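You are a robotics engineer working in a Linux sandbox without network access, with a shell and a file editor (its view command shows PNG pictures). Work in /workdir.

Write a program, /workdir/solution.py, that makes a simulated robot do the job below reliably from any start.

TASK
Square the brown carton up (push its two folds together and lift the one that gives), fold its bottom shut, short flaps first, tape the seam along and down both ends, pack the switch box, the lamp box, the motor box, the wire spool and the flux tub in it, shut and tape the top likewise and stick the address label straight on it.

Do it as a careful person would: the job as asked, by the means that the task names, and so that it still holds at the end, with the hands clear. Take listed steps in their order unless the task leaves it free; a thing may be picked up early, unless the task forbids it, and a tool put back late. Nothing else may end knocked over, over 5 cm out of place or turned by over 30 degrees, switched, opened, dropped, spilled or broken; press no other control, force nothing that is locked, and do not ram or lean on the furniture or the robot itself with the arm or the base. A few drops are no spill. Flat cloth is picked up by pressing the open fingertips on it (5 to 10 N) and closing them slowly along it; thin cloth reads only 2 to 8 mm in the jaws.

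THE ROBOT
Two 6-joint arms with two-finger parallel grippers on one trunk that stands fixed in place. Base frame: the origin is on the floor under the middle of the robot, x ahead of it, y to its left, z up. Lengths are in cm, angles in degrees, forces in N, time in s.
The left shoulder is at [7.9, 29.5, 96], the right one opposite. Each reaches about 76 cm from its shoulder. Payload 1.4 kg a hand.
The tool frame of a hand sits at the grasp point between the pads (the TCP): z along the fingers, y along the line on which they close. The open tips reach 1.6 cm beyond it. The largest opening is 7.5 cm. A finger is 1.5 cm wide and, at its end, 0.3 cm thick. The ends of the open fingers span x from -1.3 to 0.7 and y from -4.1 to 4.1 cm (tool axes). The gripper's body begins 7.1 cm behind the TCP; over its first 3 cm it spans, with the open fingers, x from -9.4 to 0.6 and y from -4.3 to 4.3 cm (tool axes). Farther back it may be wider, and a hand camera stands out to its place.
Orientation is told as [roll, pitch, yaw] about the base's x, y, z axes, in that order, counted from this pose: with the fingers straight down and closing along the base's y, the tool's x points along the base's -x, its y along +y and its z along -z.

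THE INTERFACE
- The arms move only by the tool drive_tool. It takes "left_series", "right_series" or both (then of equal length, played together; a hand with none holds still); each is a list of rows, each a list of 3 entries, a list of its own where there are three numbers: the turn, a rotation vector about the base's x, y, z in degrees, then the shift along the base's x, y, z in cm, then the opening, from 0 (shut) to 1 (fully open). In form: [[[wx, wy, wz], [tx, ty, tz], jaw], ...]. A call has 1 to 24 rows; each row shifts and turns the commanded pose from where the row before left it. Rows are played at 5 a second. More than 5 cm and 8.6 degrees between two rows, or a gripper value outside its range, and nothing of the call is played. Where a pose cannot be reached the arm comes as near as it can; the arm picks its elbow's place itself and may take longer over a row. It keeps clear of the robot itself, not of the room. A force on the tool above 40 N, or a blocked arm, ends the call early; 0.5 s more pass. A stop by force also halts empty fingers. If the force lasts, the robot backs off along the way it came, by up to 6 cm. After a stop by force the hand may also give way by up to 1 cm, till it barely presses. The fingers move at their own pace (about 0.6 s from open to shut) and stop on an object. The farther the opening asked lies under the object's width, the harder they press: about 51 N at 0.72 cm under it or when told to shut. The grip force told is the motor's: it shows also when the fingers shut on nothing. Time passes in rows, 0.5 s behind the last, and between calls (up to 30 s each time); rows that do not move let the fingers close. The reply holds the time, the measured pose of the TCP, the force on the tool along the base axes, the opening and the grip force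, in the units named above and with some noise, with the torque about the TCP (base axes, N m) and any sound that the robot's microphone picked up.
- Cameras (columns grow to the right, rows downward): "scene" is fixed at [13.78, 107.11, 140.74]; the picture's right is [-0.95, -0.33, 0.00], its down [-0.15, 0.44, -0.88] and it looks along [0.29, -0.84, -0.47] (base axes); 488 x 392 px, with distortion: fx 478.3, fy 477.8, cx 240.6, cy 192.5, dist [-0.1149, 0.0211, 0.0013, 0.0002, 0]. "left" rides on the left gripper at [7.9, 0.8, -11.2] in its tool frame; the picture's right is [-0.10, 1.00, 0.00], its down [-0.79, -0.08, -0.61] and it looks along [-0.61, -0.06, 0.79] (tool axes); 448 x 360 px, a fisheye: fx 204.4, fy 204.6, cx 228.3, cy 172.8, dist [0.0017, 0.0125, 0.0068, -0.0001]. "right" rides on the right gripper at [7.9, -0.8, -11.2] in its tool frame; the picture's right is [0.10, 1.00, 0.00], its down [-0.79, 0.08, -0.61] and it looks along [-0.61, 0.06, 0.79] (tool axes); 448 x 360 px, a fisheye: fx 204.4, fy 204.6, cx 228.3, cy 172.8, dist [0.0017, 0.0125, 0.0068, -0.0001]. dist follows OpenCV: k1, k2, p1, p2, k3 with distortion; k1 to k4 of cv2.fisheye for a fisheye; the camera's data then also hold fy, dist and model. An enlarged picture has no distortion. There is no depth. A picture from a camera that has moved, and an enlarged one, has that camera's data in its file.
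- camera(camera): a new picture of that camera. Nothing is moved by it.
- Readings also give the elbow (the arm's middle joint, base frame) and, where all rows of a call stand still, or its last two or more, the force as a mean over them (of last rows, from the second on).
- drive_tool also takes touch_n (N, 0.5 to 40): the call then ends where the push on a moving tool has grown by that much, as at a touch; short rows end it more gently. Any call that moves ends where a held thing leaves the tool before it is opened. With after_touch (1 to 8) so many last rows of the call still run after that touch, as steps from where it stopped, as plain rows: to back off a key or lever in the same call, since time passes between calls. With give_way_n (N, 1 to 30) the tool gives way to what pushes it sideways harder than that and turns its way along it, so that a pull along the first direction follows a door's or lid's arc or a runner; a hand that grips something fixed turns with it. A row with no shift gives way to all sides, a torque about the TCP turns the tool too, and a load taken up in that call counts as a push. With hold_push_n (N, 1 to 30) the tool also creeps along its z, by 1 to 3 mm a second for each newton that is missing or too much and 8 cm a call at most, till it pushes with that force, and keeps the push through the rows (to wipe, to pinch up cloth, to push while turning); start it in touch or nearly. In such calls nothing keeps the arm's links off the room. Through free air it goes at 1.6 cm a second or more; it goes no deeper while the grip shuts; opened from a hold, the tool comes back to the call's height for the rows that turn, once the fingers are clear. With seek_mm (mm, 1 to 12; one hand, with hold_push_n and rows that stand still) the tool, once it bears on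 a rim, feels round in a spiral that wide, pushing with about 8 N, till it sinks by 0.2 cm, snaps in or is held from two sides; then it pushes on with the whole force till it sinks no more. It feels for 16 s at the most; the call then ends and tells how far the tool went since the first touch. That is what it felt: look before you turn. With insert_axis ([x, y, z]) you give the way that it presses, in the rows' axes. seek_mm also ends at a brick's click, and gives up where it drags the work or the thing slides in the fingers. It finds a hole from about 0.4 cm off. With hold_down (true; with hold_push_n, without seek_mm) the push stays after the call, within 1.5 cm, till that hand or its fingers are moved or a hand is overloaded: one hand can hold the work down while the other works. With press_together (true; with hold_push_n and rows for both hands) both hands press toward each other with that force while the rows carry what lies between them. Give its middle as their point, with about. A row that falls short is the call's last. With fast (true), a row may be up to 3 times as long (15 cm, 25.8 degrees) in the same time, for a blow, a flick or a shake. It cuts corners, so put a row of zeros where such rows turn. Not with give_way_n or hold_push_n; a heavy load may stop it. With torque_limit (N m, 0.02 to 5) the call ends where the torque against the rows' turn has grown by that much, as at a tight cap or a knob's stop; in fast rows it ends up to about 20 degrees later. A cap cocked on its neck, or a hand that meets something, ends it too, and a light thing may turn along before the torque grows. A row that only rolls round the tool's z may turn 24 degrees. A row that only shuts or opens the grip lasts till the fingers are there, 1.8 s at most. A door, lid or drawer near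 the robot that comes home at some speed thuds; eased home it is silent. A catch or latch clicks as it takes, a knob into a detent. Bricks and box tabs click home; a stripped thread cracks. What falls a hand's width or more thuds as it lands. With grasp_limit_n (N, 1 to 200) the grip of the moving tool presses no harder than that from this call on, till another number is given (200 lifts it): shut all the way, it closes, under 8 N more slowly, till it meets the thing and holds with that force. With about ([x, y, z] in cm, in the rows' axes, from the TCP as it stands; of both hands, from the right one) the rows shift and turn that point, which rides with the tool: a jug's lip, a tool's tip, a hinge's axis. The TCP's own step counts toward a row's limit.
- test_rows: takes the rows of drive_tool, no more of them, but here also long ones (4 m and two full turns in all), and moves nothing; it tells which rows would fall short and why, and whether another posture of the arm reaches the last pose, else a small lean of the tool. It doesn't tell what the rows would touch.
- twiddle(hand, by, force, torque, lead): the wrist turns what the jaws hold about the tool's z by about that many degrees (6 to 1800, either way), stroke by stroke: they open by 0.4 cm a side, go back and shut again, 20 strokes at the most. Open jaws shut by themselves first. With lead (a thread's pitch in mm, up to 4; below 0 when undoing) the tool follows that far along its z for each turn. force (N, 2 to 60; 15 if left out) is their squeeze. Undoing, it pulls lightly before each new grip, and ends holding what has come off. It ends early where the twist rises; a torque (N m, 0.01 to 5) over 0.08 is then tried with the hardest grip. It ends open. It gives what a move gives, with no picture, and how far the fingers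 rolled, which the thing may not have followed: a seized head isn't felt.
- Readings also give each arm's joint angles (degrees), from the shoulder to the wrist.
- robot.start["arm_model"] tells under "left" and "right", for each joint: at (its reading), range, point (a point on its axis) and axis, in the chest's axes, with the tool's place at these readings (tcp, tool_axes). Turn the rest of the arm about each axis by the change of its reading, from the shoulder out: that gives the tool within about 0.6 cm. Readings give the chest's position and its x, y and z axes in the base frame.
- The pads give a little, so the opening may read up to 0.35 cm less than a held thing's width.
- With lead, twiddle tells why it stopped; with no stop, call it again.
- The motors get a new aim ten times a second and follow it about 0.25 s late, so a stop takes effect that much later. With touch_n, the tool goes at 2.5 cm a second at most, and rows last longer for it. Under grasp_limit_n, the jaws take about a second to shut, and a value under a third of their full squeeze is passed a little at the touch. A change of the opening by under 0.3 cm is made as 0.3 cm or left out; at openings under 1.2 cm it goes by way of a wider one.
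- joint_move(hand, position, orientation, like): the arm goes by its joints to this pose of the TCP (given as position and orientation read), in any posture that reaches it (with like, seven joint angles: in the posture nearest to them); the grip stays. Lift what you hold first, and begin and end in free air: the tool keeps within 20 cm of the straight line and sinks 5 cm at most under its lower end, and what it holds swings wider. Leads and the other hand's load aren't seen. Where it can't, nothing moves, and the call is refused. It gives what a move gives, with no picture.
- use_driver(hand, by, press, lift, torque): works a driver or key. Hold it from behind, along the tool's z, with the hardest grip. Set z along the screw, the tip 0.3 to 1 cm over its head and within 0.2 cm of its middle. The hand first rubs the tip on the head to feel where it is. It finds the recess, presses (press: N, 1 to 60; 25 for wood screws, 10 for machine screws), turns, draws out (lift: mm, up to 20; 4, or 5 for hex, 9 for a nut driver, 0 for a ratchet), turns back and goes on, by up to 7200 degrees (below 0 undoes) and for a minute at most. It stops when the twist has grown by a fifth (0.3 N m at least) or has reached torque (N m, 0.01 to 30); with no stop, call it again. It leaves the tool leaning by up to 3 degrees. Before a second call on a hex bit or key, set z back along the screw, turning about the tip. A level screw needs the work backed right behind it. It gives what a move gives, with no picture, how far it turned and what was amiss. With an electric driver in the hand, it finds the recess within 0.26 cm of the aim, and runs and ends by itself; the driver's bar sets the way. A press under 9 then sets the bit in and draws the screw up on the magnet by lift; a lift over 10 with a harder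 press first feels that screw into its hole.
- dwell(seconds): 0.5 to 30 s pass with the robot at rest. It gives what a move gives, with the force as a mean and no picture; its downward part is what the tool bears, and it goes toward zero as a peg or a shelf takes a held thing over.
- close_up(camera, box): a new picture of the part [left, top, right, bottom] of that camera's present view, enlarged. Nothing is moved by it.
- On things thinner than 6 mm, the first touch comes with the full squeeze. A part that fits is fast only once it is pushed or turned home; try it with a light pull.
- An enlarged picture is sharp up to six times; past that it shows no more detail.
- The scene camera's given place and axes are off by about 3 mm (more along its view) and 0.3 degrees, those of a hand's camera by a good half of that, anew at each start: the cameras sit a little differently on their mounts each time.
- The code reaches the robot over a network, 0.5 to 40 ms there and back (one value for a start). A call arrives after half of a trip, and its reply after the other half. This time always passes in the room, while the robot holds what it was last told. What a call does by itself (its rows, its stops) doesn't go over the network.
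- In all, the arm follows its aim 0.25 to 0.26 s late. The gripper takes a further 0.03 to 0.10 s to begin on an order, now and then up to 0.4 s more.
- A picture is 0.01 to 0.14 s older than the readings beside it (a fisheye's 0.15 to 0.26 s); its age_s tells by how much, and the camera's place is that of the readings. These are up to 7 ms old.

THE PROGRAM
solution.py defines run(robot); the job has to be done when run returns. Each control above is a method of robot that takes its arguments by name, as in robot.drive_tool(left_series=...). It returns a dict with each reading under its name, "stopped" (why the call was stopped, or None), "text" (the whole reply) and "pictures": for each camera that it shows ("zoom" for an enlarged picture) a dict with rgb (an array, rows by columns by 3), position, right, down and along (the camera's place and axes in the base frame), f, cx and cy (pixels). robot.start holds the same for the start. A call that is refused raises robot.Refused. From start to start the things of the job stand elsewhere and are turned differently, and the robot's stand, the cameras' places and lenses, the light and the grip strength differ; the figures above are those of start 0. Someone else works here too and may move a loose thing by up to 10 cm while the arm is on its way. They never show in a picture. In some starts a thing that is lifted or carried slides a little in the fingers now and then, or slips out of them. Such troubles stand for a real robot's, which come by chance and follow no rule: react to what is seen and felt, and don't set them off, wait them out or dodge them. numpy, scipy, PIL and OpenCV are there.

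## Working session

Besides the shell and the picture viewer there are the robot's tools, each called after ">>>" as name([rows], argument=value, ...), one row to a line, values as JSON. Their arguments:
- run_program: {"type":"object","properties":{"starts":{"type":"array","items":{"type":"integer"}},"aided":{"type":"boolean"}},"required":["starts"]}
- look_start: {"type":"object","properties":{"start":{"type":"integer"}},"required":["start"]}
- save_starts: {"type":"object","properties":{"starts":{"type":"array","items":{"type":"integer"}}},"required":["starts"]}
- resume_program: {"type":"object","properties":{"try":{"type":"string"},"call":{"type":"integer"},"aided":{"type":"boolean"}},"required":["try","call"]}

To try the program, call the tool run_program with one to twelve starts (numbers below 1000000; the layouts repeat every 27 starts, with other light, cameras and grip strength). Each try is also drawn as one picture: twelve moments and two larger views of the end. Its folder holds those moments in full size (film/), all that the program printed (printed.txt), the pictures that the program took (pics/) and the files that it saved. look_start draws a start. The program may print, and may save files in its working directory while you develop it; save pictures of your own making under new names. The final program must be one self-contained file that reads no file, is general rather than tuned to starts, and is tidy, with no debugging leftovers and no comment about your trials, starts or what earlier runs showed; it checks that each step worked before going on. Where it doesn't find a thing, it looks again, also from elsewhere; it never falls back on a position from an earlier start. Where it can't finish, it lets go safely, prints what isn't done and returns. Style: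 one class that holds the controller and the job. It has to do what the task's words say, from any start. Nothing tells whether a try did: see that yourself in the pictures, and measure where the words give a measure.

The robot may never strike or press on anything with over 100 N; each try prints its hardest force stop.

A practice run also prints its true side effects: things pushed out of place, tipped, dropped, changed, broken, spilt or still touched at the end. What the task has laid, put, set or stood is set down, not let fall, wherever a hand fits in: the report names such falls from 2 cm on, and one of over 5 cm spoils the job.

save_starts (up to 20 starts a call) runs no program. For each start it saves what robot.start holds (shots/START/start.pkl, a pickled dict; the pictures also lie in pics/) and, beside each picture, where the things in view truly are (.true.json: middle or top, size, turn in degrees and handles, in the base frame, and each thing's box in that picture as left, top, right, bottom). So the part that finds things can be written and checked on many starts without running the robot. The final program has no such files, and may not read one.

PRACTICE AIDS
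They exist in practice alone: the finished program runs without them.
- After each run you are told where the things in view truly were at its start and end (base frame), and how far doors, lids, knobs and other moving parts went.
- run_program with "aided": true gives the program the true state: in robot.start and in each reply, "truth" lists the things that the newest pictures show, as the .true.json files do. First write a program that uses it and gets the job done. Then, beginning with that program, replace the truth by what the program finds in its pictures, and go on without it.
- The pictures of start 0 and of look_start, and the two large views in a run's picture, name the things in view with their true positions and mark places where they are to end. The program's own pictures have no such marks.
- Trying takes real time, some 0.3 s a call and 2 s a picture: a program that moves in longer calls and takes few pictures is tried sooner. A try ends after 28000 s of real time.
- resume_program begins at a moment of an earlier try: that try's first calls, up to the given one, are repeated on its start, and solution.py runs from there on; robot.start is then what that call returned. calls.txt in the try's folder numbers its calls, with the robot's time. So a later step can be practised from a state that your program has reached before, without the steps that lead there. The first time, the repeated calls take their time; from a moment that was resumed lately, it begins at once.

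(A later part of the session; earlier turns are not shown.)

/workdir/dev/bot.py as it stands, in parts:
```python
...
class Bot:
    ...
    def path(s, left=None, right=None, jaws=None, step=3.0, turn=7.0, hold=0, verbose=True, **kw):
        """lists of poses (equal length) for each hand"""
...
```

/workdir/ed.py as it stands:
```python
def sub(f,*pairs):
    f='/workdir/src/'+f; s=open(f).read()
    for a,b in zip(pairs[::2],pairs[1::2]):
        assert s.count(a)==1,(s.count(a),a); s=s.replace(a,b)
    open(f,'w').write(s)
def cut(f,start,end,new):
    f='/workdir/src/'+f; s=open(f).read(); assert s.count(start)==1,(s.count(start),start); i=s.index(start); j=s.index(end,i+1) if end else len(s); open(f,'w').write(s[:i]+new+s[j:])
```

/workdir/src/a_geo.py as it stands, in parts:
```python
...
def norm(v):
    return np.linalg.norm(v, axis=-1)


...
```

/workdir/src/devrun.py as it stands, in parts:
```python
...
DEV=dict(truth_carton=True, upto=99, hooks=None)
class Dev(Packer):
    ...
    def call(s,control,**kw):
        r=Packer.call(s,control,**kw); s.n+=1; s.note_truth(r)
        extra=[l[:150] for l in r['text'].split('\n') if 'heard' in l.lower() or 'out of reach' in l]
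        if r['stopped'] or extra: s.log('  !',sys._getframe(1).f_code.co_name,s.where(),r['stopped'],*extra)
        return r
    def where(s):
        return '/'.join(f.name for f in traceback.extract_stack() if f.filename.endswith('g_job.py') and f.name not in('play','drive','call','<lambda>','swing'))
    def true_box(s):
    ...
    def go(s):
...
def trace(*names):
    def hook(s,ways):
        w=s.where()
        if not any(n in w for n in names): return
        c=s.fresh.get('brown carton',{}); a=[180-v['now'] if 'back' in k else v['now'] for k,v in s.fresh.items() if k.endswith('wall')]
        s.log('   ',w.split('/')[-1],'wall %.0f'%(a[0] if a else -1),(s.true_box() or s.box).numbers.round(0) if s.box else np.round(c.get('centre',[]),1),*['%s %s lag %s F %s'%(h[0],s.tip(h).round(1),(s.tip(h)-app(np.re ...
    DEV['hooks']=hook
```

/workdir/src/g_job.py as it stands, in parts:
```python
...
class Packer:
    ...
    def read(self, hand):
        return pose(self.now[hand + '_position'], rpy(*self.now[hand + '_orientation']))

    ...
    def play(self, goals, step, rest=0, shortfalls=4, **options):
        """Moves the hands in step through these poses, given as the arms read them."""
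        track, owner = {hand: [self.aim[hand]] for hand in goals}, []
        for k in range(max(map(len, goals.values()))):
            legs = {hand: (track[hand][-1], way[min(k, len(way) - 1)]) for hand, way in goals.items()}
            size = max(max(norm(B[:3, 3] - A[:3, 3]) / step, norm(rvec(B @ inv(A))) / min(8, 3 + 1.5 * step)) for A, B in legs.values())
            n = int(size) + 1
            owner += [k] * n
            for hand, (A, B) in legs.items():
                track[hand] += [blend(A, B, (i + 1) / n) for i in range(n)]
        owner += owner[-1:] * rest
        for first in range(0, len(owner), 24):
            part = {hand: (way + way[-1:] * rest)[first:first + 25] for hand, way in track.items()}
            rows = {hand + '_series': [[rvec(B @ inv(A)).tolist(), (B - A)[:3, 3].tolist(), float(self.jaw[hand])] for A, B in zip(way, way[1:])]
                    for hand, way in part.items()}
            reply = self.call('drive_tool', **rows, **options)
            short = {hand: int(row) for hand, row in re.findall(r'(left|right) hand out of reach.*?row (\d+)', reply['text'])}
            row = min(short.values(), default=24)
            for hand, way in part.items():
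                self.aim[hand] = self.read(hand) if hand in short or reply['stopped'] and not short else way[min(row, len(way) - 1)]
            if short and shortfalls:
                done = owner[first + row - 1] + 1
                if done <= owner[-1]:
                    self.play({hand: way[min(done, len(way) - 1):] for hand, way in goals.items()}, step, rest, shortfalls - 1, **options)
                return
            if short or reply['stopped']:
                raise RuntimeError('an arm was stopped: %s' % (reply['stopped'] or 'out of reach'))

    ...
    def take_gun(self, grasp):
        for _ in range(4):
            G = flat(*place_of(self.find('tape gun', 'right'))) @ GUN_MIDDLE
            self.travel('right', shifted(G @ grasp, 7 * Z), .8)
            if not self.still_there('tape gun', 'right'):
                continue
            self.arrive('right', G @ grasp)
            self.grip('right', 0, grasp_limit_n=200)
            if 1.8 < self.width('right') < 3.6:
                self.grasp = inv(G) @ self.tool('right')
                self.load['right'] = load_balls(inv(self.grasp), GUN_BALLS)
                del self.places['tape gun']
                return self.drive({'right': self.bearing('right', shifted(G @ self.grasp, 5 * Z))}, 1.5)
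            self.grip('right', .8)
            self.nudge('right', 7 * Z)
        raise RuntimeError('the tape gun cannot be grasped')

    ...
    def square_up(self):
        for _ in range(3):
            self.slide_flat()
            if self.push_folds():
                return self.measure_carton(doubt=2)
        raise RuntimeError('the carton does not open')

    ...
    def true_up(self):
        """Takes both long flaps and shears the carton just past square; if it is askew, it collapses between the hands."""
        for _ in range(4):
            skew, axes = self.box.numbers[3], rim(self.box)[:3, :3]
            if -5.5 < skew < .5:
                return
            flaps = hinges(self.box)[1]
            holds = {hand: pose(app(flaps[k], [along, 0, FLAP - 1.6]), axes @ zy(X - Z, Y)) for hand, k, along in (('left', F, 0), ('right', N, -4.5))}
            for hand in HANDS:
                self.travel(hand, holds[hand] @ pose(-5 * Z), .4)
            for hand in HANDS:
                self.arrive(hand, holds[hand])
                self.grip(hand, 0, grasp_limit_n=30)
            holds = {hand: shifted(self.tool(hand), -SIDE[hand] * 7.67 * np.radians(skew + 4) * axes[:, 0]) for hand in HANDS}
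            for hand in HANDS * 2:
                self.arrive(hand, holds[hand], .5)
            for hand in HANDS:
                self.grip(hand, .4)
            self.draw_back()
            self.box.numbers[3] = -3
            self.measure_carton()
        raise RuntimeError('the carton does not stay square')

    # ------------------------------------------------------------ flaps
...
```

```bash
cd /workdir; python - <<'E'
from ed import *
cut('g_job.py','        for _ in range(4):\n            skew, axes','            flaps = hinges','''        for _ in range(3):
            skew, axes = self.box.numbers[3], rim(self.box)[:3, :3]
            if -6 < skew < 4:
                return
''')
sub('g_job.py',"        raise RuntimeError('the carton does not stay square')\n","")
sub('g_job.py',"""            if short and shortfalls:
""","""            if short and shortfalls and all(norm((self.read(hand) - part[hand][min(row, len(part[hand]) - 1)])[:3, 3]) < 4 for hand in short):
""")
E
cat > solution.py <<'E'
import sys; sys.path.insert(0,'/workdir/src')
from devrun import *
def run(robot):
    trace('fold_short'); DEV['upto']=7
    Dev(robot).go()
E
grep -n "== " runs/084_start13/log.txt; sed -n '60,72p' runs/084_start13/calls.txt | cut -c1-120; ls runs/084_start13
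```

```text
3:#0 t81 == 1 clearing the gun away real 2 cpu 2
5:#12 t107 == 2 squaring the carton real 45 cpu 5
28:#54 t215 == 3 standing it bottom up real 240 cpu 11
35:#68 t244 == done real 296 cpu 12
60 81.3 s drive_tool
61 86.1 s drive_tool
62 86.1 s camera
63 91.1 s drive_tool
64 91.1 s camera
65 93.5 s drive_tool
66 94.5 s drive_tool
67 96.2 s drive_tool
68 97.7 s drive_tool
69 102.4 s drive_tool
70 104.6 s drive_tool
71 106.1 s drive_tool
72 107.4 s drive_tool
calls.txt
film
film.png
log.txt
pics
printed.txt
solution.py
state_02.pkl
state_03.pkl
state_04.pkl
views.pkl
```

>>> resume_program(try="084_start13", call=128, aided=true)

```text
start 13: the program ran to its end; ended at 430 s after 105 calls; force stops 0; side effects: none; picture: runs/087_start13/film.png
truly, at the start (base frame, cm): brown carton middle [54.3, 24.0, 74.2], turned -96.0 degrees; switch box middle [53.8, 46.5, 75.6], turned -89.0 degrees; brown carton inside top [49.4, 24.6, 81.8], turned -96.0 degrees; lamp box middle [62.4, 50.0, 75.7], turned 0.0 degrees; motor box middle [61.7, 42.4, 76.1], turned -5.0 degrees; wire spool middle [46.4, 50.8, 75.8], turned 88.0 degrees; flux tub middle [46.4, 42.8, 76.3], turned -92.0 degrees; address label middle [54.1, -31.6, 81.5], turned -70.0 degrees; brown carton back bottom flap middle [43.4, 10.1, 75.1], turned to 0.0 degrees (shut 90.0, open 0.0); brown carton back wall middle [52.7, 9.1, 75.1], turned to 178.0 degrees (shut 90.0, open 0.0); brown carton front bottom flap middle [45.0, 25.0, 74.2], turned to 0.0 degrees (shut 90.0, open 0.0); brown carton left bottom flap middle [45.7, 28.0, 74.8], turned to 0.0 degrees (shut 90.0, open 0.0); blue tape gun middle [52.5, -12.0, 76.9], turned 8.0 degrees; brown carton back top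 flap middle [62.0, 8.1, 75.1], turned to 0.0 degrees (shut 90.0, open 0.0); brown carton left wall middle [54.7, 27.0, 74.8], turned to 2.0 degrees (shut 90.0, open 0.0)
truly, at the end (base frame, cm): brown carton middle [39.6, -6.0, 87.1], turned -29.0 degrees; switch box middle [53.8, 46.5, 75.6], turned -89.0 degrees; brown carton inside top [43.3, 0.7, 92.1], turned -29.0 degrees; lamp box middle [62.4, 50.0, 75.7], turned 0.0 degrees; motor box middle [61.7, 42.4, 76.1], turned -5.0 degrees; wire spool middle [46.4, 50.8, 75.8], turned 88.0 degrees; flux tub middle [46.4, 42.8, 76.3], turned -92.0 degrees; address label middle [54.1, -31.6, 81.5], turned -70.0 degrees; brown carton front bottom flap middle [41.4, -2.6, 92.7], turned to 90.3 degrees (shut 90.0, open 0.0); brown carton left bottom flap middle [37.5, 3.8, 92.3], turned to 90.0 degrees (shut 90.0, open 0.0); brown carton back bottom flap middle [45.8, 3.8, 92.7], turned to 90.1 degrees (shut 90.0, open 0.0); brown carton right bottom flap middle [49.7, -2.6, 92.3], turned to 90.1 degrees (shut 90.0, open 0.0); brown carton left wall middle [34.3, 5.8, 87.1], turned to 87.4 degrees (shut 90.0, open 0.0); brown carton back wall middle [47.6, 7.1, 87.1], turned to 92.6 degrees (shut 90.0, open 0.0); brown carton right wall middle [52.9, -4.6, 87.1], turned to 87.4 degrees (shut 90.0, open 0.0); brown carton left top flap middle [34.3, 5.8, 78.2], turned to -0.0 degrees (shut 90.0, open 0.0)
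truly, parts that move: brown carton back bottom flap turns from 90 (shut) to 0 (open) degrees: 0 at the start, -13.3 to 90.3 on the way, 90.1 at the end; brown carton back wall turns from 90 (shut) to 0 (open) degrees: 178 at the start, 45 to 178 on the way, 92.6 at the end; brown carton front bottom flap turns from 90 (shut) to 0 (open) degrees: 0 at the start, -3.9 to 90.3 on the way, 90.3 at the end; brown carton left bottom flap turns from 90 (shut) to 0 (open) degrees: 0 at the start, 0 to 154.5 on the way, 90 at the end; brown carton back top flap turns from 90 (shut) to 0 (open) degrees: 0 at the start, 0 to 1.7 on the way, 1.7 at the end; brown carton left wall turns from 90 (shut) to 0 (open) degrees: 2 at the start, 2 to 135 on the way, 87.4 at the end; brown carton right wall turns from 90 (shut) to 0 (open) degrees: 2 at the start, 2 to 135 on the way, 87.4 at the end; brown carton right bottom flap turns from 90 (shut) to 0 (open) degrees: -0 at the start, -0 to 158.3 on the way, 90.1 at the end
done
```

```bash
cd /workdir; cut -c1-200 runs/087_start13/log.txt
```

```text
#0 t244 resume (np.float64(0.06741657386773797), '/workdir/runs/084_start13/state_04.pkl')
#0 t244 == 4 folding the short flaps of the bottom real 0 cpu 0
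#3 t253     lead wall 87 [ 43.   1. -35.   3.   7.   6.   0.  -1.] l [35.3  6.5 98.3] lag [-0.4  0.5 -0.5] F [-2.  2. -1.] r [52.  -5.2 97.9] lag [ 1.2 -0.7 -0. ] F [4. 0. 0.]
#4 t254     lead wall 87 [ 43.   1. -35.   3.  10.   8.   0.  -1.] l [35.3  6.4 97.3] lag [-0.8  0.7 -0.8] F [-3.  2. -1.] r [51.8 -5.  97.8] lag [ 1.7 -1.   0. ] F [ 4. -2. -0.]
#5 t256     lead wall 86 [ 44.   1. -34.   4.  23.  14.   0.  -1.] l [36.7  5.2 97.9] lag [-0.9  0.8 -0.7] F [-5.  5. -1.] r [51.4 -4.6 97.7] lag [ 2.9 -1.6  0.5] F [ 3. -4.  0.]
#6 t257     lead wall 84 [ 43.   1. -35.   6.  39.  34.  -2.  -1.] l [37.6  4.5 97. ] lag [-0.6  0.5  0.1] F [-4.  4.  2.] r [49.6 -3.3 96.9] lag [ 3.4 -1.2  1.2] F [-6. -5. -1.]
#7 t258     lead wall 84 [ 43.   1. -35.   6.  52.  51.  -4.  -4.] l [38.3  4.  96.1] lag [-0.4  0.2  1. ] F [-5.  3.  3.] r [48.7 -2.6 95.9] lag [ 3.3 -0.7  1.8] F [ 7. -2.  6.]
#8 t260     lead wall 87 [ 43.   1. -36.   3.  72.  76.  -2.  -3.] l [39.2  3.5 94.4] lag [ 0.6 -0.4  1.9] F [-2.  2.  5.] r [47.8 -2.2 93.8] lag [ 2.5 -0.1  2. ] F [-7. -4.  2.]
#9 t261     lead wall 87 [ 43.   1. -36.   3.  98. 102.  -2.  -3.] l [39.3  3.3 92. ] lag [ 1.6 -1.2  2.2] F [ 1. -1.  4.] r [46.7 -2.  91.3] lag [0.4 0.5 1.5] F [-7. -2.  0.]
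#10 t262     lead wall 87 [ 43.   1. -36.   3. 122. 117.  -2.  -3.] l [38.8  3.6 89.9] lag [ 1.9 -1.5  2.2] F [-1.  0.  3.] r [48.1 -1.8 90. ] lag [-0.7  1.   1.3] F [-10.  -3.   1.]
#11 t264     lead wall 87 [ 43.   1. -36.   3. 121. 139.  -2.  -3.] l [38.9  3.5 89.9] lag [ 1.4 -1.1  1.6] F [ 0. -0.  2.] r [48.8 -2.7 88.1] lag [-1.1  1.   0.6] F [-8. -2.  0.]
#12 t266     lead wall 87 [ 43.   1. -37.   3. 119. 154.  -2.  -3.] l [39.2  3.3 90. ] lag [ 1.2 -0.9  1.3] F [ 1. -1.  2.] r [49.7 -3.5 87.1] lag [-1.4  0.9 -0.1] F [-4. -1. -0.]
#13 t267     lead wall 87 [ 44.   1. -35.   3. 119. 158.  -1.  -3.] l [39.4  3.2 90.3] lag [ 1.3 -1.1  1.4] F [ 0. -2.  2.] r [50.8 -4.  87. ] lag [-1.3  0.8 -0.4] F [4. 4. 2.]
#14 t268     lead wall 87 [ 44.   1. -35.   3. 119. 158.  -1.  -3.] l [39.3  3.2 90.4] lag [ 1.5 -1.3  1.7] F [ 1. -1.  2.] r [50.8 -4.  86.9] lag [-1.   0.9 -0.2] F [-0.  1. -0.]
#15 t271     lead wall 87 [ 44.   1. -35.   3. 121. 123.  -1.  -3.] l [39.2  3.4 90.2] lag [ 1.7 -1.3  1.8] F [-0. -0.  1.] r [48.9 -2.7 89.6] lag [0.2 0.4 0.5] F [3. 1. 2.]
#16 t273     lead wall 87 [ 44.   1. -36.   3. 139. 121.  -1.  -3.] l [38.4  3.9 88.7] lag [ 1.9 -1.5  1.5] F [-1. -0.  2.] r [48.1 -2.3 89.6] lag [0.3 0.2 0.4] F [2. 1. 2.]
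#17 t274     lead wall 87 [ 43.   1. -36.   3. 148. 121.  -1.  -3.] l [37.   5.1 87.5] lag [ 1.6 -1.2  0.9] F [ 1. -1.  2.] r [47.6 -2.  89.9] lag [-0.3  0.3  0.5] F [-3. -1. -1.]
#18 t275     lead wall 87 [ 43.   2. -36.   3. 154. 125.  -1.  -3.] l [36.5  5.4 87. ] lag [ 1.4 -1.2  0.5] F [-0. -1.  1.] r [47.9 -2.1 89.8] lag [-0.7  0.5  0.4] F [0. 0. 2.]
#19 t277     lead wall 87 [ 43.   2. -36.   3. 154. 125.  -1.  -3.] l [36.6  5.4 87. ] lag [ 1.4 -1.1  0.6] F [ 0. -1.  1.] r [48.  -2.1 89.8] lag [-0.8  0.5  0.4] F [-2. -1. -0.]
#20 t279     lead wall 87 [ 43.   2. -37.   3. 128. 123.  -1.  -3.] l [38.5  4.1 89. ] lag [ 0.6 -0.4  0.5] F [ 2. -3.  1.] r [48.4 -2.2 90.3] lag [-0.3  0.4  0.5] F [1. 1. 1.]
#21 t282     lead wall 87 [ 43.   2. -37.   3.  89.  90.  -1.  -3.] l [38.7  3.9 95.5] lag [ 0.1  0.1 -0.1] F [ 0.  0. -1.] r [48.7 -2.5 95.3] lag [ 0.2  0.  -0.3] F [1. 1. 0.]
#22 t282     draw_back wall 87 [ 43.   2. -37.   3.  89.  90.  -1.  -3.] l [36.   6.  99.1] lag [ 0.2  0.1 -0. ] F [ 1. -0. -0.] r [48.4 -5.6 98.9] lag [ 0.1  0.  -0.3] F [-8. -2. -4.]
#26 t286   carton true [ 42.8   1.6 -36.7   2.5  88.7  90.1  -1.4  -3.1] tilt 0 dz 0.0  off [ 0.8 -0.9  1.7  0.6  1.3 -0.1  1.6  2.5]
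#26 t286 == 5 folding the long flaps of the bottom real 69 cpu 1
#44 t312   carton true [ 43.4   1.3 -31.3   2.2  88.6  90.1  50.6  51. ] tilt 0 dz 0.0  off [-0.6  0.2 -5.5  0.3  0.1  0.  -0.6 -1. ]
#44 t312 == 6 taping the bottom real 113 cpu 2
#46 t316   found tape gun [ 44.3 -42.4 -82. ] off [ 0.3 -0.4 -0.1] -0.0 1.23
#50 t322   found tape gun [ 44.5 -42.2 -82.3] off [ 0.2 -0.2 -0.1] -0.3 1.32
#50 t322   NOT still there tape gun [('tape gun', np.float64(1.317438875808751), [np.float64(0.1731567300780855), np.float64(0.13427375536412)], array([ 0.08,  0.1 ,  1.45, -0.06]))]
#52 t324   found tape gun [ 44.5 -42.2 -82.2] off [ 0.2 -0.1 -0.2] -0.2 1.33
#67 t353   ! play tape/roll None heard: rip
#69 t356   ! play tape/roll None heard: rip
#71 t358   roll (9.2, 2, -20) [9.6 0.4 2.2] box [-0.2 -0.   0.1] gun off [-0.3 -0.4  0.1]
#73 t361   ! play tape/roll None heard: rip
#74 t362   ! play tape/roll None heard: rip
#75 t364   ! play tape/roll None heard: rip
#76 t366   ! play tape/roll None heard: rip
#76 t366   roll (0.5, 1.3, -20) [ 2.  -0.   1.1] box [-0.2 -0.   0.1] gun off [-0.4 -0.5  0.2]
#80 t379   ! play tape/roll None heard: rip, rip
#81 t382   ! play tape/roll None heard: rip, rip
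#82 t385   ! play tape/roll None heard: rip, rip
#83 t387   ! play tape/roll None heard: rip
#87 t393   ! play tape/roll None heard: rip
#89 t396   ! play tape/roll None heard: rip
#89 t396   roll (-12.1, -5.6, 52) [-10.9   0.1  -4.5] box [-0.1 -0.5  1.1] gun off [-0.8 -0.4 -0.4]
#90 t397   roll (-12.1, -5.6, 44) [-10.9  -0.   -4.8] box [-0.  -0.6  1.3] gun off [-0.9 -0.4 -0.5]
#91 t398   ! play tape/roll None heard: snap
#91 t398   roll (-12.1, -5.6, 36) [-10.7  -0.2  -4.9] box [ 0.2 -0.7  2.1] gun off [-0.9 -0.4 -0.4]
#93 t402   roll (-16.5, -5.6, 36) [-16.5   0.2  -5.1] box [ 0.2 -0.7  2.1] gun off [-0.5 -0.5 -0.5]
#105 t430   carton true [ 43.6   0.6 -29.2   2.5  90.   90.1  90.3  90.1] tilt 0 dz 0.0  off [-0.2  0.8 -2.1 -0.3  0.  -0.1 -0.3 -0.1]
#105 t430 == done real 352 cpu 8
```

View /workdir/runs/087_start13/film.png

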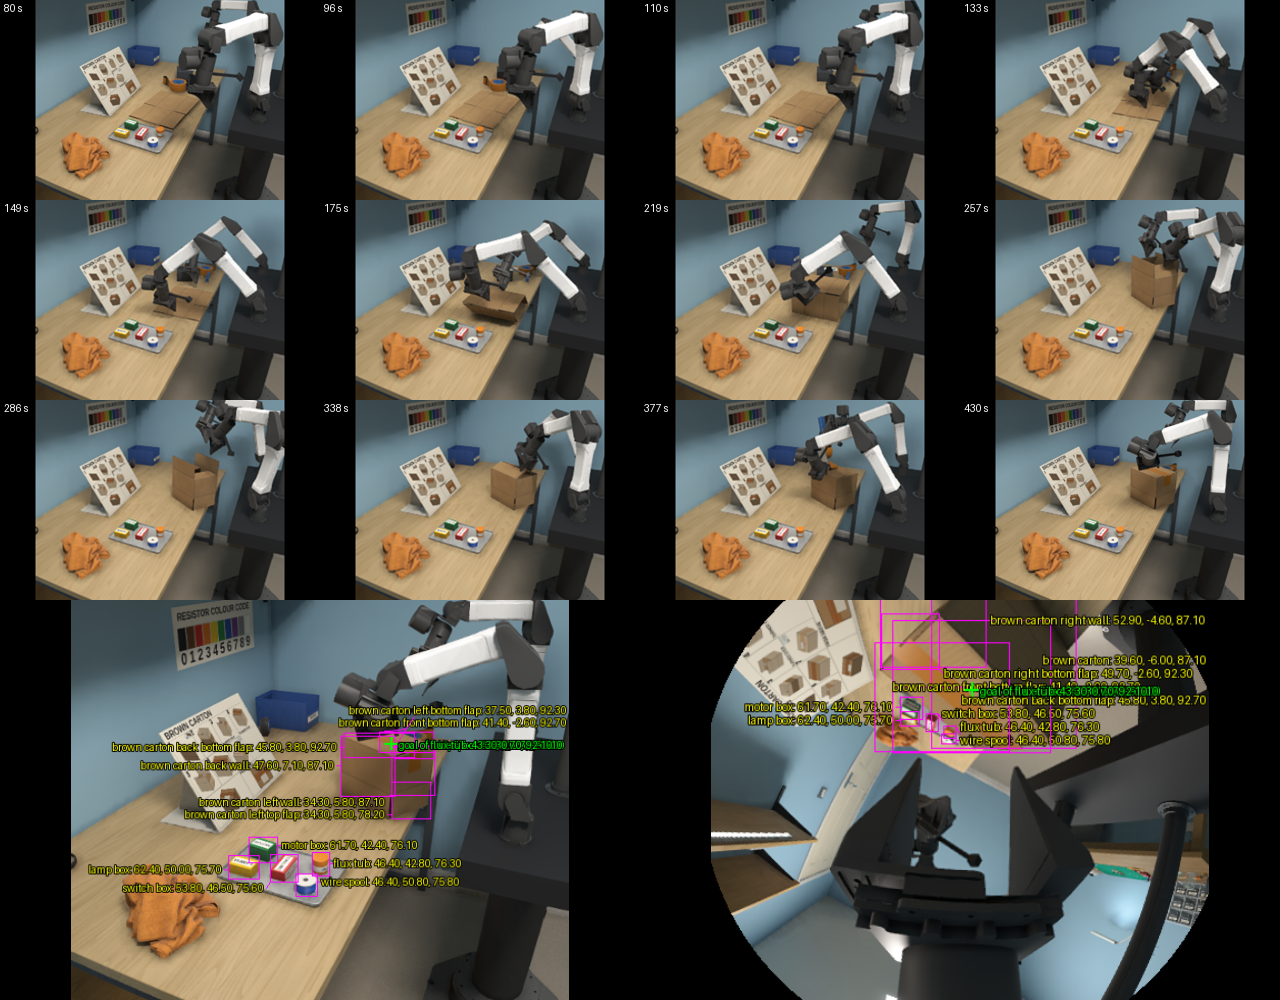

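```bash
cd /workdir; cat > solution.py <<'E'
import sys; sys.path.insert(0,'/workdir/src')
from devrun import *
def run(robot):
    Dev(robot).go()
E
python - <<'E'
s=open('/workdir/src/devrun.py').read()
s=s.replace("""extra=[l[:150] for l in r['text'].split('\\n') if 'heard' in l.lower() or 'out of reach' in l]""","""extra=[l[:150] for l in r['text'].split('\\n') if ('heard' in l.lower() and re.sub('rip|heard|[ ,:]','',l)) or 'out of reach' in l]""")
open('/workdir/src/devrun.py','w').write(s)
E
```

```text
(no output)
```

>>> run_program(starts=[0,2,3,13,20,25], aided=true)

```text
start 0: the program ran to its end; ended at 601 s after 335 calls; force stops 0; side effects: none; picture: runs/088_start0/film.png
truly, at the start (base frame, cm): brown carton middle [52.1, 1.3, 74.2], turned -116.0 degrees; switch box middle [52.9, 26.2, 75.6], turned -85.0 degrees; brown carton inside top [47.6, 3.5, 81.8], turned -116.0 degrees; lamp box middle [61.2, 30.3, 75.7], turned 4.0 degrees; motor box middle [61.0, 22.7, 76.1], turned -1.0 degrees; wire spool middle [45.2, 29.8, 75.8], turned 92.0 degrees; flux tub middle [45.8, 21.8, 76.3], turned -88.0 degrees; address label middle [52.0, -51.2, 81.5], turned -97.0 degrees; brown carton back bottom flap middle [37.0, -8.0, 75.1], turned to 0.0 degrees (shut 90.0, open 0.0); brown carton right bottom flap middle [36.0, -10.9, 74.4], turned to -0.0 degrees (shut 90.0, open 0.0); brown carton left bottom flap middle [45.4, 8.0, 74.8], turned to 0.0 degrees (shut 90.0, open 0.0); brown carton front bottom flap middle [43.7, 5.4, 74.2], turned to 0.0 degrees (shut 90.0, open 0.0); order tray middle [53.4, 26.2, 74.6], turned -88.0 degrees; brown carton back wall middle [45.4, -12.2, 75.1], turned to 178.0 degrees (shut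 90.0, open 0.0); brown carton left wall middle [53.4, 4.0, 74.8], turned to 2.0 degrees (shut 90.0, open 0.0); brown carton back top flap middle [53.8, -16.3, 75.1], turned to 0.0 degrees (shut 90.0, open 0.0)
truly, at the end (base frame, cm): brown carton middle [48.6, 3.6, 79.7], turned -34.0 degrees; switch box middle [52.9, 26.2, 75.6], turned -85.0 degrees; brown carton inside top [44.3, -2.8, 74.8], turned -34.0 degrees; lamp box middle [61.2, 30.3, 75.7], turned 4.0 degrees; motor box middle [61.0, 22.7, 76.1], turned -1.0 degrees; wire spool middle [45.2, 29.8, 75.8], turned 92.0 degrees; flux tub middle [45.8, 21.8, 76.3], turned -88.0 degrees; address label middle [52.0, -51.2, 81.5], turned -97.0 degrees; brown carton front top flap middle [48.7, 3.7, 89.1], turned to -2.4 degrees (shut 90.0, open 0.0); brown carton left top flap middle [33.6, 4.3, 87.9], turned to -38.6 degrees (shut 90.0, open 0.0); order tray middle [53.4, 26.2, 74.6], turned -88.0 degrees; brown carton left wall middle [35.6, 3.1, 79.7], turned to 88.3 degrees (shut 90.0, open 0.0); brown carton left bottom flap middle [38.8, 1.0, 74.6], turned to 89.9 degrees (shut 90.0, open 0.0); brown carton front bottom flap middle [46.4, 0.4, 74.2], turned to 90.2 degrees (shut 90.0, open 0.0); brown carton back top flap middle [40.4, -9.3, 89.1], turned to 1.0 degrees (shut 90.0, open 0.0); brown carton right top flap middle [55.3, -10.1, 87.9], turned to -38.1 degrees (shut 90.0, open 0.0)
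truly, parts that move: brown carton back bottom flap turns from 90 (shut) to 0 (open) degrees: 0 at the start, -14.8 to 90.5 on the way, 90 at the end; brown carton right bottom flap turns from 90 (shut) to 0 (open) degrees: -0 at the start, -0 to 163 on the way, 90 at the end; brown carton left bottom flap turns from 90 (shut) to 0 (open) degrees: 0 at the start, 0 to 157.4 on the way, 89.9 at the end; brown carton front bottom flap turns from 90 (shut) to 0 (open) degrees: 0 at the start, -2.6 to 90.4 on the way, 90.2 at the end; brown carton back wall turns from 90 (shut) to 0 (open) degrees: 178 at the start, 45 to 178 on the way, 91.7 at the end; brown carton left wall turns from 90 (shut) to 0 (open) degrees: 2 at the start, 2 to 135 on the way, 88.3 at the end; brown carton back top flap turns from 90 (shut) to 0 (open) degrees: 0 at the start, -1.3 to 2.2 on the way, 1 at the end; brown carton front top flap turns from 90 (shut) to 0 (open) degrees: 0 at the start, -16.3 to 4.2 on the way, -2.4 at the end
FAILED 10 RuntimeError('the flux tub cannot be grasped')

start 2: the program ran to its end; ended at 976 s after 512 calls; force stops 0; side effects: parcel label is still touched; picture: runs/088_start2/film.png
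truly, at the start (base frame, cm): brown carton middle [46.4, 21.2, 74.2], turned -77.0 degrees; switch box middle [41.8, 46.7, 75.6], turned 110.0 degrees; brown carton inside top [41.6, 20.1, 81.8], turned -77.0 degrees; lamp box middle [34.8, 40.6, 75.7], turned -161.0 degrees; motor box middle [33.0, 48.0, 76.1], turned -166.0 degrees; wire spool middle [50.1, 45.1, 75.8], turned -73.0 degrees; flux tub middle [47.6, 52.7, 76.3], turned 107.0 degrees; address label middle [49.0, -30.8, 81.5], turned -85.0 degrees; brown carton back bottom flap middle [40.6, 4.5, 75.1], turned to 0.0 degrees (shut 90.0, open 0.0); brown carton right bottom flap middle [41.6, 1.6, 74.4], turned to -0.0 degrees (shut 90.0, open 0.0); brown carton front bottom flap middle [37.3, 19.1, 74.2], turned to 0.0 degrees (shut 90.0, open 0.0); brown carton left bottom flap middle [37.0, 22.1, 74.8], turned to 0.0 degrees (shut 90.0, open 0.0); order tray middle [41.3, 46.6, 74.6], turned 107.0 degrees; brown carton back wall middle [49.7, 6.6, 75.1], turned to 178.0 degrees (shut 90.0, open 0.0); brown carton left wall middle [45.8, 24.1, 74.8], turned to 2.0 degrees (shut 90.0, open 0.0); blue tape gun middle [47.9, -14.2, 76.9], turned 0.0 degrees
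truly, at the end (base frame, cm): brown carton middle [47.1, 6.1, 79.7], turned -32.0 degrees; address label middle [41.5, -3.5, 85.5], turned -120.0 degrees; brown carton back top flap middle [41.3, -3.9, 85.3], turned to 90.2 degrees (shut 90.0, open 0.0); brown carton back wall middle [39.3, -7.2, 79.7], turned to 92.1 degrees (shut 90.0, open 0.0); brown carton front top flap middle [45.0, 2.9, 85.3], turned to 90.3 degrees (shut 90.0, open 0.0); brown carton right wall middle [52.2, -6.3, 79.7], turned to 87.9 degrees (shut 90.0, open 0.0); brown carton left top flap middle [37.4, 3.2, 84.7], turned to 93.8 degrees (shut 90.0, open 0.0); brown carton back bottom flap middle [41.3, -3.9, 74.2], turned to 90.0 degrees (shut 90.0, open 0.0); brown carton front bottom flap middle [45.0, 2.9, 74.2], turned to 90.0 degrees (shut 90.0, open 0.0); brown carton left wall middle [34.1, 5.2, 79.7], turned to 87.9 degrees (shut 90.0, open 0.0); blue tape gun middle [30.2, -20.7, 76.9], turned -69.0 degrees; label feeder middle [52.8, -30.4, 77.7], turned -85.0 degrees; order tray middle [41.3, 46.6, 74.6], turned 107.0 degrees; carton leaflet middle [78.3, 16.3, 87.3], turned -82.0 degrees
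truly, parts that move: brown carton back bottom flap turns from 90 (shut) to 0 (open) degrees: 0 at the start, -11.9 to 90.4 on the way, 90 at the end; brown carton right bottom flap turns from 90 (shut) to 0 (open) degrees: -0 at the start, -0 to 158 on the way, 89.7 at the end; brown carton front bottom flap turns from 90 (shut) to 0 (open) degrees: 0 at the start, -5.5 to 90.4 on the way, 90 at the end; brown carton left bottom flap turns from 90 (shut) to 0 (open) degrees: 0 at the start, 0 to 160.9 on the way, 89.7 at the end; brown carton back wall turns from 90 (shut) to 0 (open) degrees: 178 at the start, 45 to 178 on the way, 92.1 at the end; brown carton left wall turns from 90 (shut) to 0 (open) degrees: 2 at the start, 2 to 135 on the way, 87.9 at the end; brown carton left top flap turns from 90 (shut) to 0 (open) degrees: 0 at the start, -79.7 to 166.1 on the way, 93.8 at the end; brown carton front top flap turns from 90 (shut) to 0 (open) degrees: 0 at the start, -16.1 to 90.4 on the way, 90.3 at the end
FAILED 19 RuntimeError('an arm was stopped: stopped in row 13 (right hand): the arm was blocked (hand on somet

start 3: the program ran to its end; ended at 590 s after 332 calls; force stops 0; side effects: none; picture: runs/088_start3/film.png
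truly, at the start (base frame, cm): brown carton middle [50.7, 14.8, 74.2], turned -77.0 degrees; switch box middle [49.1, 40.6, 75.6], turned -85.0 degrees; brown carton inside top [45.9, 13.7, 81.8], turned -77.0 degrees; lamp box middle [57.4, 44.7, 75.7], turned 4.0 degrees; motor box middle [57.2, 37.1, 76.1], turned -1.0 degrees; wire spool middle [41.4, 44.4, 75.8], turned 92.0 degrees; flux tub middle [41.9, 36.4, 76.3], turned -88.0 degrees; address label middle [48.9, -37.3, 81.5], turned -108.0 degrees; brown carton back bottom flap middle [44.9, -1.9, 75.1], turned to 0.0 degrees (shut 90.0, open 0.0); brown carton front bottom flap middle [41.6, 12.7, 74.2], turned to 0.0 degrees (shut 90.0, open 0.0); brown carton left bottom flap middle [41.3, 15.7, 74.8], turned to 0.0 degrees (shut 90.0, open 0.0); brown carton back wall middle [54.0, 0.2, 75.1], turned to 178.0 degrees (shut 90.0, open 0.0); blue tape gun middle [48.5, -19.4, 76.9], turned 13.0 degrees; brown carton left wall middle [50.0, 17.7, 74.8], turned to 2.0 degrees (shut 90.0, open 0.0); brown carton back top flap middle [63.2, 2.2, 75.1], turned to 0.0 degrees (shut 90.0, open 0.0); brown carton front top flap middle [59.9, 16.9, 74.2], turned to 0.0 degrees (shut 90.0, open 0.0)
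truly, at the end (base frame, cm): brown carton middle [46.8, 6.4, 79.7], turned -35.0 degrees; switch box middle [49.1, 40.6, 75.6], turned -85.0 degrees; lamp box middle [57.4, 44.7, 75.7], turned 4.0 degrees; motor box middle [57.2, 37.1, 76.1], turned -1.0 degrees; wire spool middle [41.4, 44.4, 75.8], turned 92.0 degrees; flux tub middle [41.9, 36.4, 76.3], turned -88.0 degrees; address label middle [48.9, -37.3, 81.5], turned -108.0 degrees; order tray middle [49.6, 40.6, 74.6], turned -88.0 degrees; blue tape gun middle [36.6, -46.9, 76.9], turned -90.0 degrees; brown carton left top flap middle [31.7, 7.4, 87.9], turned to -38.9 degrees (shut 90.0, open 0.0); brown carton front top flap middle [46.8, 6.5, 89.1], turned to -1.0 degrees (shut 90.0, open 0.0); label feeder middle [52.6, -38.5, 77.7], turned -108.0 degrees; brown carton left wall middle [33.7, 6.1, 79.7], turned to 89.1 degrees (shut 90.0, open 0.0); brown carton back top flap middle [38.3, -6.3, 89.1], turned to 0.9 degrees (shut 90.0, open 0.0); brown carton back wall middle [38.2, -6.4, 79.7], turned to 90.9 degrees (shut 90.0, open 0.0); brown carton back bottom flap middle [40.4, -3.2, 74.2], turned to 90.1 degrees (shut 90.0, open 0.0)
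truly, parts that move: brown carton back bottom flap turns from 90 (shut) to 0 (open) degrees: 0 at the start, -14.8 to 90.5 on the way, 90.1 at the end; brown carton front bottom flap turns from 90 (shut) to 0 (open) degrees: 0 at the start, -2.9 to 90.5 on the way, 90 at the end; brown carton left bottom flap turns from 90 (shut) to 0 (open) degrees: 0 at the start, 0 to 154.8 on the way, 89.8 at the end; brown carton back wall turns from 90 (shut) to 0 (open) degrees: 178 at the start, 45 to 178 on the way, 90.9 at the end; brown carton left wall turns from 90 (shut) to 0 (open) degrees: 2 at the start, 2 to 135 on the way, 89.1 at the end; brown carton back top flap turns from 90 (shut) to 0 (open) degrees: 0 at the start, -3.2 to 0.9 on the way, 0.9 at the end; brown carton front top flap turns from 90 (shut) to 0 (open) degrees: 0 at the start, -15.8 to 1.4 on the way, -1 at the end; brown carton left top flap turns from 90 (shut) to 0 (open) degrees: 0 at the start, -79.7 to 0 on the way, -38.9 at the end
FAILED 10 RuntimeError('the flux tub cannot be grasped')

start 13: the program ran to its end; ended at 543 s after 294 calls; force stops 0; side effects: none; picture: runs/088_start13/film.png
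truly, at the start (base frame, cm): brown carton middle [54.3, 24.0, 74.2], turned -96.0 degrees; switch box middle [53.8, 46.5, 75.6], turned -89.0 degrees; brown carton inside top [49.4, 24.6, 81.8], turned -96.0 degrees; lamp box middle [62.4, 50.0, 75.7], turned 0.0 degrees; motor box middle [61.7, 42.4, 76.1], turned -5.0 degrees; wire spool middle [46.4, 50.8, 75.8], turned 88.0 degrees; flux tub middle [46.4, 42.8, 76.3], turned -92.0 degrees; address label middle [54.1, -31.6, 81.5], turned -70.0 degrees; brown carton back bottom flap middle [43.4, 10.1, 75.1], turned to 0.0 degrees (shut 90.0, open 0.0); brown carton back wall middle [52.7, 9.1, 75.1], turned to 178.0 degrees (shut 90.0, open 0.0); brown carton front bottom flap middle [45.0, 25.0, 74.2], turned to 0.0 degrees (shut 90.0, open 0.0); brown carton left bottom flap middle [45.7, 28.0, 74.8], turned to 0.0 degrees (shut 90.0, open 0.0); blue tape gun middle [52.5, -12.0, 76.9], turned 8.0 degrees; brown carton back top flap middle [62.0, 8.1, 75.1], turned to 0.0 degrees (shut 90.0, open 0.0); brown carton left wall middle [54.7, 27.0, 74.8], turned to 2.0 degrees (shut 90.0, open 0.0)
truly, at the end (base frame, cm): brown carton middle [48.4, 6.4, 79.7], turned -35.0 degrees; switch box middle [53.8, 46.5, 75.6], turned -89.0 degrees; lamp box middle [62.4, 50.0, 75.7], turned 0.0 degrees; motor box middle [61.7, 42.4, 76.1], turned -5.0 degrees; wire spool middle [46.4, 50.8, 75.8], turned 88.0 degrees; flux tub middle [46.4, 42.8, 76.3], turned -92.0 degrees; address label middle [54.1, -31.6, 81.5], turned -70.0 degrees; order tray middle [54.3, 46.5, 74.6], turned -92.0 degrees; blue tape gun middle [41.5, -34.3, 76.9], turned -68.0 degrees; brown carton front top flap middle [48.5, 6.4,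 89.1], turned to -1.1 degrees (shut 90.0, open 0.0); brown carton left top flap middle [33.5, 7.4, 87.9], turned to -39.1 degrees (shut 90.0, open 0.0); label feeder middle [57.7, -30.3, 77.7], turned -70.0 degrees; brown carton back top flap middle [40.1, -6.5, 89.1], turned to 0.7 degrees (shut 90.0, open 0.0); brown carton left wall middle [35.5, 6.1, 79.7], turned to 87.9 degrees (shut 90.0, open 0.0); orange t-shirt middle [68.9, 69.7, 77.1], its own corners (two of the hem, then the upper outer ends) [[72.1, 70.8, 74.9], [69.5, 71.5, 74.1], [63.1, 78.3, 74.1], [71.6, 59.7, 74.2]], the middle of its top edge [64.5, 68.0, 74.2], 21% lying open; brown carton back wall middle [40.0, -6.5, 79.7], turned to 92.1 degrees (shut 90.0, open 0.0)
truly, parts that move: brown carton back bottom flap turns from 90 (shut) to 0 (open) degrees: 0 at the start, -11.4 to 90.3 on the way, 90 at the end; brown carton back wall turns from 90 (shut) to 0 (open) degrees: 178 at the start, 45 to 178 on the way, 92.1 at the end; brown carton front bottom flap turns from 90 (shut) to 0 (open) degrees: 0 at the start, -4.1 to 90.4 on the way, 90.2 at the end; brown carton left bottom flap turns from 90 (shut) to 0 (open) degrees: 0 at the start, 0 to 155 on the way, 89.9 at the end; brown carton back top flap turns from 90 (shut) to 0 (open) degrees: 0 at the start, -1.5 to 0.8 on the way, 0.7 at the end; brown carton left wall turns from 90 (shut) to 0 (open) degrees: 2 at the start, 2 to 135 on the way, 87.9 at the end; brown carton left top flap turns from 90 (shut) to 0 (open) degrees: 0 at the start, -80.3 to 0.3 on the way, -39.1 at the end; brown carton front top flap turns from 90 (shut) to 0 (open) degrees: 0 at the start, -15.7 to 2.1 on the way, -1.1 at the end
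FAILED 10 RuntimeError('the flux tub cannot be grasped')

start 20: the program ran to its end; ended at 572 s after 309 calls; force stops 0; side effects: none; picture: runs/088_start20/film.png
truly, at the start (base frame, cm): brown carton middle [42.2, 5.7, 74.2], turned -92.0 degrees; switch box middle [44.5, 30.5, 75.6], turned -87.0 degrees; brown carton inside top [37.2, 5.9, 81.8], turned -92.0 degrees; lamp box middle [53.0, 34.3, 75.7], turned 2.0 degrees; motor box middle [52.5, 26.7, 76.1], turned -3.0 degrees; wire spool middle [37.0, 34.5, 75.8], turned 90.0 degrees; flux tub middle [37.2, 26.5, 76.3], turned -90.0 degrees; address label middle [43.7, -46.0, 81.5], turned -113.0 degrees; brown carton back bottom flap middle [32.2, -8.9, 75.1], turned to 0.0 degrees (shut 90.0, open 0.0); brown carton right bottom flap middle [32.5, -12.0, 74.4], turned to -0.0 degrees (shut 90.0, open 0.0); brown carton front bottom flap middle [32.8, 6.1, 74.2], turned to 0.0 degrees (shut 90.0, open 0.0); brown carton left bottom flap middle [33.3, 9.0, 74.8], turned to 0.0 degrees (shut 90.0, open 0.0); brown carton back wall middle [41.6, -9.3, 75.1], turned to 178.0 degrees (shut 90.0, open 0.0); brown carton left wall middle [42.3, 8.7, 74.8], turned to 2.0 degrees (shut 90.0, open 0.0); brown carton back top flap middle [51.0, -9.7, 75.1], turned to 0.0 degrees (shut 90.0, open 0.0); brown carton front top flap middle [51.5, 5.3, 74.2], turned to 0.0 degrees (shut 90.0, open 0.0)
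truly, at the end (base frame, cm): brown carton middle [47.1, 6.4, 79.7], turned -34.0 degrees; switch box middle [44.5, 30.5, 75.6], turned -87.0 degrees; brown carton inside top [42.8, 0.0, 74.8], turned -34.0 degrees; lamp box middle [53.0, 34.3, 75.7], turned 2.0 degrees; motor box middle [52.5, 26.7, 76.1], turned -3.0 degrees; wire spool middle [37.0, 34.5, 75.8], turned 90.0 degrees; flux tub middle [37.2, 26.5, 76.3], turned -90.0 degrees; address label middle [43.7, -46.0, 81.5], turned -113.0 degrees; brown carton left top flap middle [32.0, 7.1, 87.8], turned to -40.5 degrees (shut 90.0, open 0.0); brown carton front top flap middle [47.2, 6.6, 89.1], turned to -2.8 degrees (shut 90.0, open 0.0); order tray middle [45.0, 30.5, 74.6], turned -90.0 degrees; brown carton left wall middle [34.1, 5.8, 79.7], turned to 87.7 degrees (shut 90.0, open 0.0); label feeder middle [47.2, -47.4, 77.7], turned -113.0 degrees; blue tape gun middle [32.1, -61.6, 76.9], turned 8.0 degrees; brown carton front bottom flap middle [44.9, 3.3, 74.2], turned to 90.2 degrees (shut 90.0, open 0.0); brown carton back top flap middle [39.0, -6.6, 89.1], turned to 1.1 degrees (shut 90.0, open 0.0)
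truly, parts that move: brown carton back bottom flap turns from 90 (shut) to 0 (open) degrees: 0 at the start, -15.4 to 90.4 on the way, 90 at the end; brown carton right bottom flap turns from 90 (shut) to 0 (open) degrees: -0 at the start, -0 to 162.8 on the way, 89.9 at the end; brown carton front bottom flap turns from 90 (shut) to 0 (open) degrees: 0 at the start, -3.2 to 90.4 on the way, 90.2 at the end; brown carton left bottom flap turns from 90 (shut) to 0 (open) degrees: 0 at the start, 0 to 156.6 on the way, 89.9 at the end; brown carton back wall turns from 90 (shut) to 0 (open) degrees: 178 at the start, 45 to 178 on the way, 92.3 at the end; brown carton left wall turns from 90 (shut) to 0 (open) degrees: 2 at the start, 2 to 135 on the way, 87.7 at the end; brown carton back top flap turns from 90 (shut) to 0 (open) degrees: 0 at the start, -1.3 to 2.1 on the way, 1.1 at the end; brown carton front top flap turns from 90 (shut) to 0 (open) degrees: 0 at the start, -16.7 to 4.6 on the way, -2.8 at the end
FAILED 10 RuntimeError('the flux tub cannot be grasped')

start 25: the program ran to its end; ended at 555 s after 298 calls; force stops 0; side effects: none; picture: runs/088_start25/film.png
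truly, at the start (base frame, cm): brown carton middle [47.0, 21.5, 74.2], turned -90.0 degrees; switch box middle [45.9, 44.7, 75.6], turned -73.0 degrees; brown carton inside top [42.0, 21.5, 81.8], turned -90.0 degrees; lamp box middle [53.2, 50.4, 75.7], turned 16.0 degrees; motor box middle [54.6, 42.9, 76.1], turned 11.0 degrees; wire spool middle [37.7, 46.7, 75.8], turned 104.0 degrees; flux tub middle [39.8, 39.0, 76.3], turned -76.0 degrees; address label middle [47.9, -33.8, 81.5], turned -64.0 degrees; brown carton back bottom flap middle [37.6, 6.5, 75.1], turned to 0.0 degrees (shut 90.0, open 0.0); brown carton back wall middle [47.0, 6.5, 75.1], turned to 178.0 degrees (shut 90.0, open 0.0); brown carton front bottom flap middle [37.6, 21.5, 74.2], turned to 0.0 degrees (shut 90.0, open 0.0); blue tape gun middle [48.1, -11.0, 76.9], turned 4.0 degrees; brown carton left bottom flap middle [38.0, 24.5, 74.8], turned to 0.0 degrees (shut 90.0, open 0.0); brown carton back top flap middle [56.4, 6.5, 75.1], turned to 0.0 degrees (shut 90.0, open 0.0); brown carton left wall middle [47.0, 24.5, 74.8], turned to 2.0 degrees (shut 90.0, open 0.0); order tray middle [46.4, 44.8, 74.6], turned -76.0 degrees
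truly, at the end (base frame, cm): brown carton middle [47.1, 6.5, 79.7], turned -34.0 degrees; switch box middle [45.9, 44.7, 75.6], turned -73.0 degrees; lamp box middle [53.2, 50.4, 75.7], turned 16.0 degrees; motor box middle [54.6, 42.9, 76.1], turned 11.0 degrees; wire spool middle [37.7, 46.7, 75.8], turned 104.0 degrees; flux tub middle [39.8, 39.0, 76.3], turned -76.0 degrees; address label middle [47.9, -33.8, 81.5], turned -64.0 degrees; order tray middle [46.4, 44.8, 74.6], turned -76.0 degrees; blue tape gun middle [36.0, -37.5, 76.9], turned -90.0 degrees; brown carton left top flap middle [32.2, 7.1, 87.9], turned to -39.3 degrees (shut 90.0, open 0.0); brown carton front top flap middle [47.1, 6.5, 89.1], turned to -0.5 degrees (shut 90.0, open 0.0); label feeder middle [51.4, -32.1, 77.7], turned -64.0 degrees; brown carton left wall middle [34.2, 5.9, 79.7], turned to 87.4 degrees (shut 90.0, open 0.0); brown carton back top flap middle [39.1, -6.6, 89.1], turned to 0.9 degrees (shut 90.0, open 0.0); brown carton back wall middle [39.1, -6.6, 79.7], turned to 92.6 degrees (shut 90.0, open 0.0); orange t-shirt middle [63.9, 69.7, 77.1], its own corners (two of the hem, then the upper outer ends) [[67.1, 70.8, 74.9], [64.5, 71.5, 74.1], [58.1, 78.3, 74.1], [66.6, 59.7, 74.2]], the middle of its top edge [59.5, 68.0, 74.2], 21% lying open
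truly, parts that move: brown carton back bottom flap turns from 90 (shut) to 0 (open) degrees: 0 at the start, -11 to 90.4 on the way, 90 at the end; brown carton back wall turns from 90 (shut) to 0 (open) degrees: 178 at the start, 45 to 178 on the way, 92.6 at the end; brown carton front bottom flap turns from 90 (shut) to 0 (open) degrees: 0 at the start, -6.3 to 90.4 on the way, 90.2 at the end; brown carton left bottom flap turns from 90 (shut) to 0 (open) degrees: 0 at the start, 0 to 154.5 on the way, 89.9 at the end; brown carton back top flap turns from 90 (shut) to 0 (open) degrees: 0 at the start, -1.4 to 0.9 on the way, 0.9 at the end; brown carton left wall turns from 90 (shut) to 0 (open) degrees: 2 at the start, 2 to 135 on the way, 87.4 at the end; brown carton left top flap turns from 90 (shut) to 0 (open) degrees: 0 at the start, -80.4 to 0 on the way, -39.3 at the end; brown carton right wall turns from 90 (shut) to 0 (open) degrees: 2 at the start, 2 to 135 on the way, 87.4 at the end
FAILED 10 RuntimeError('the flux tub cannot be grasped')
```

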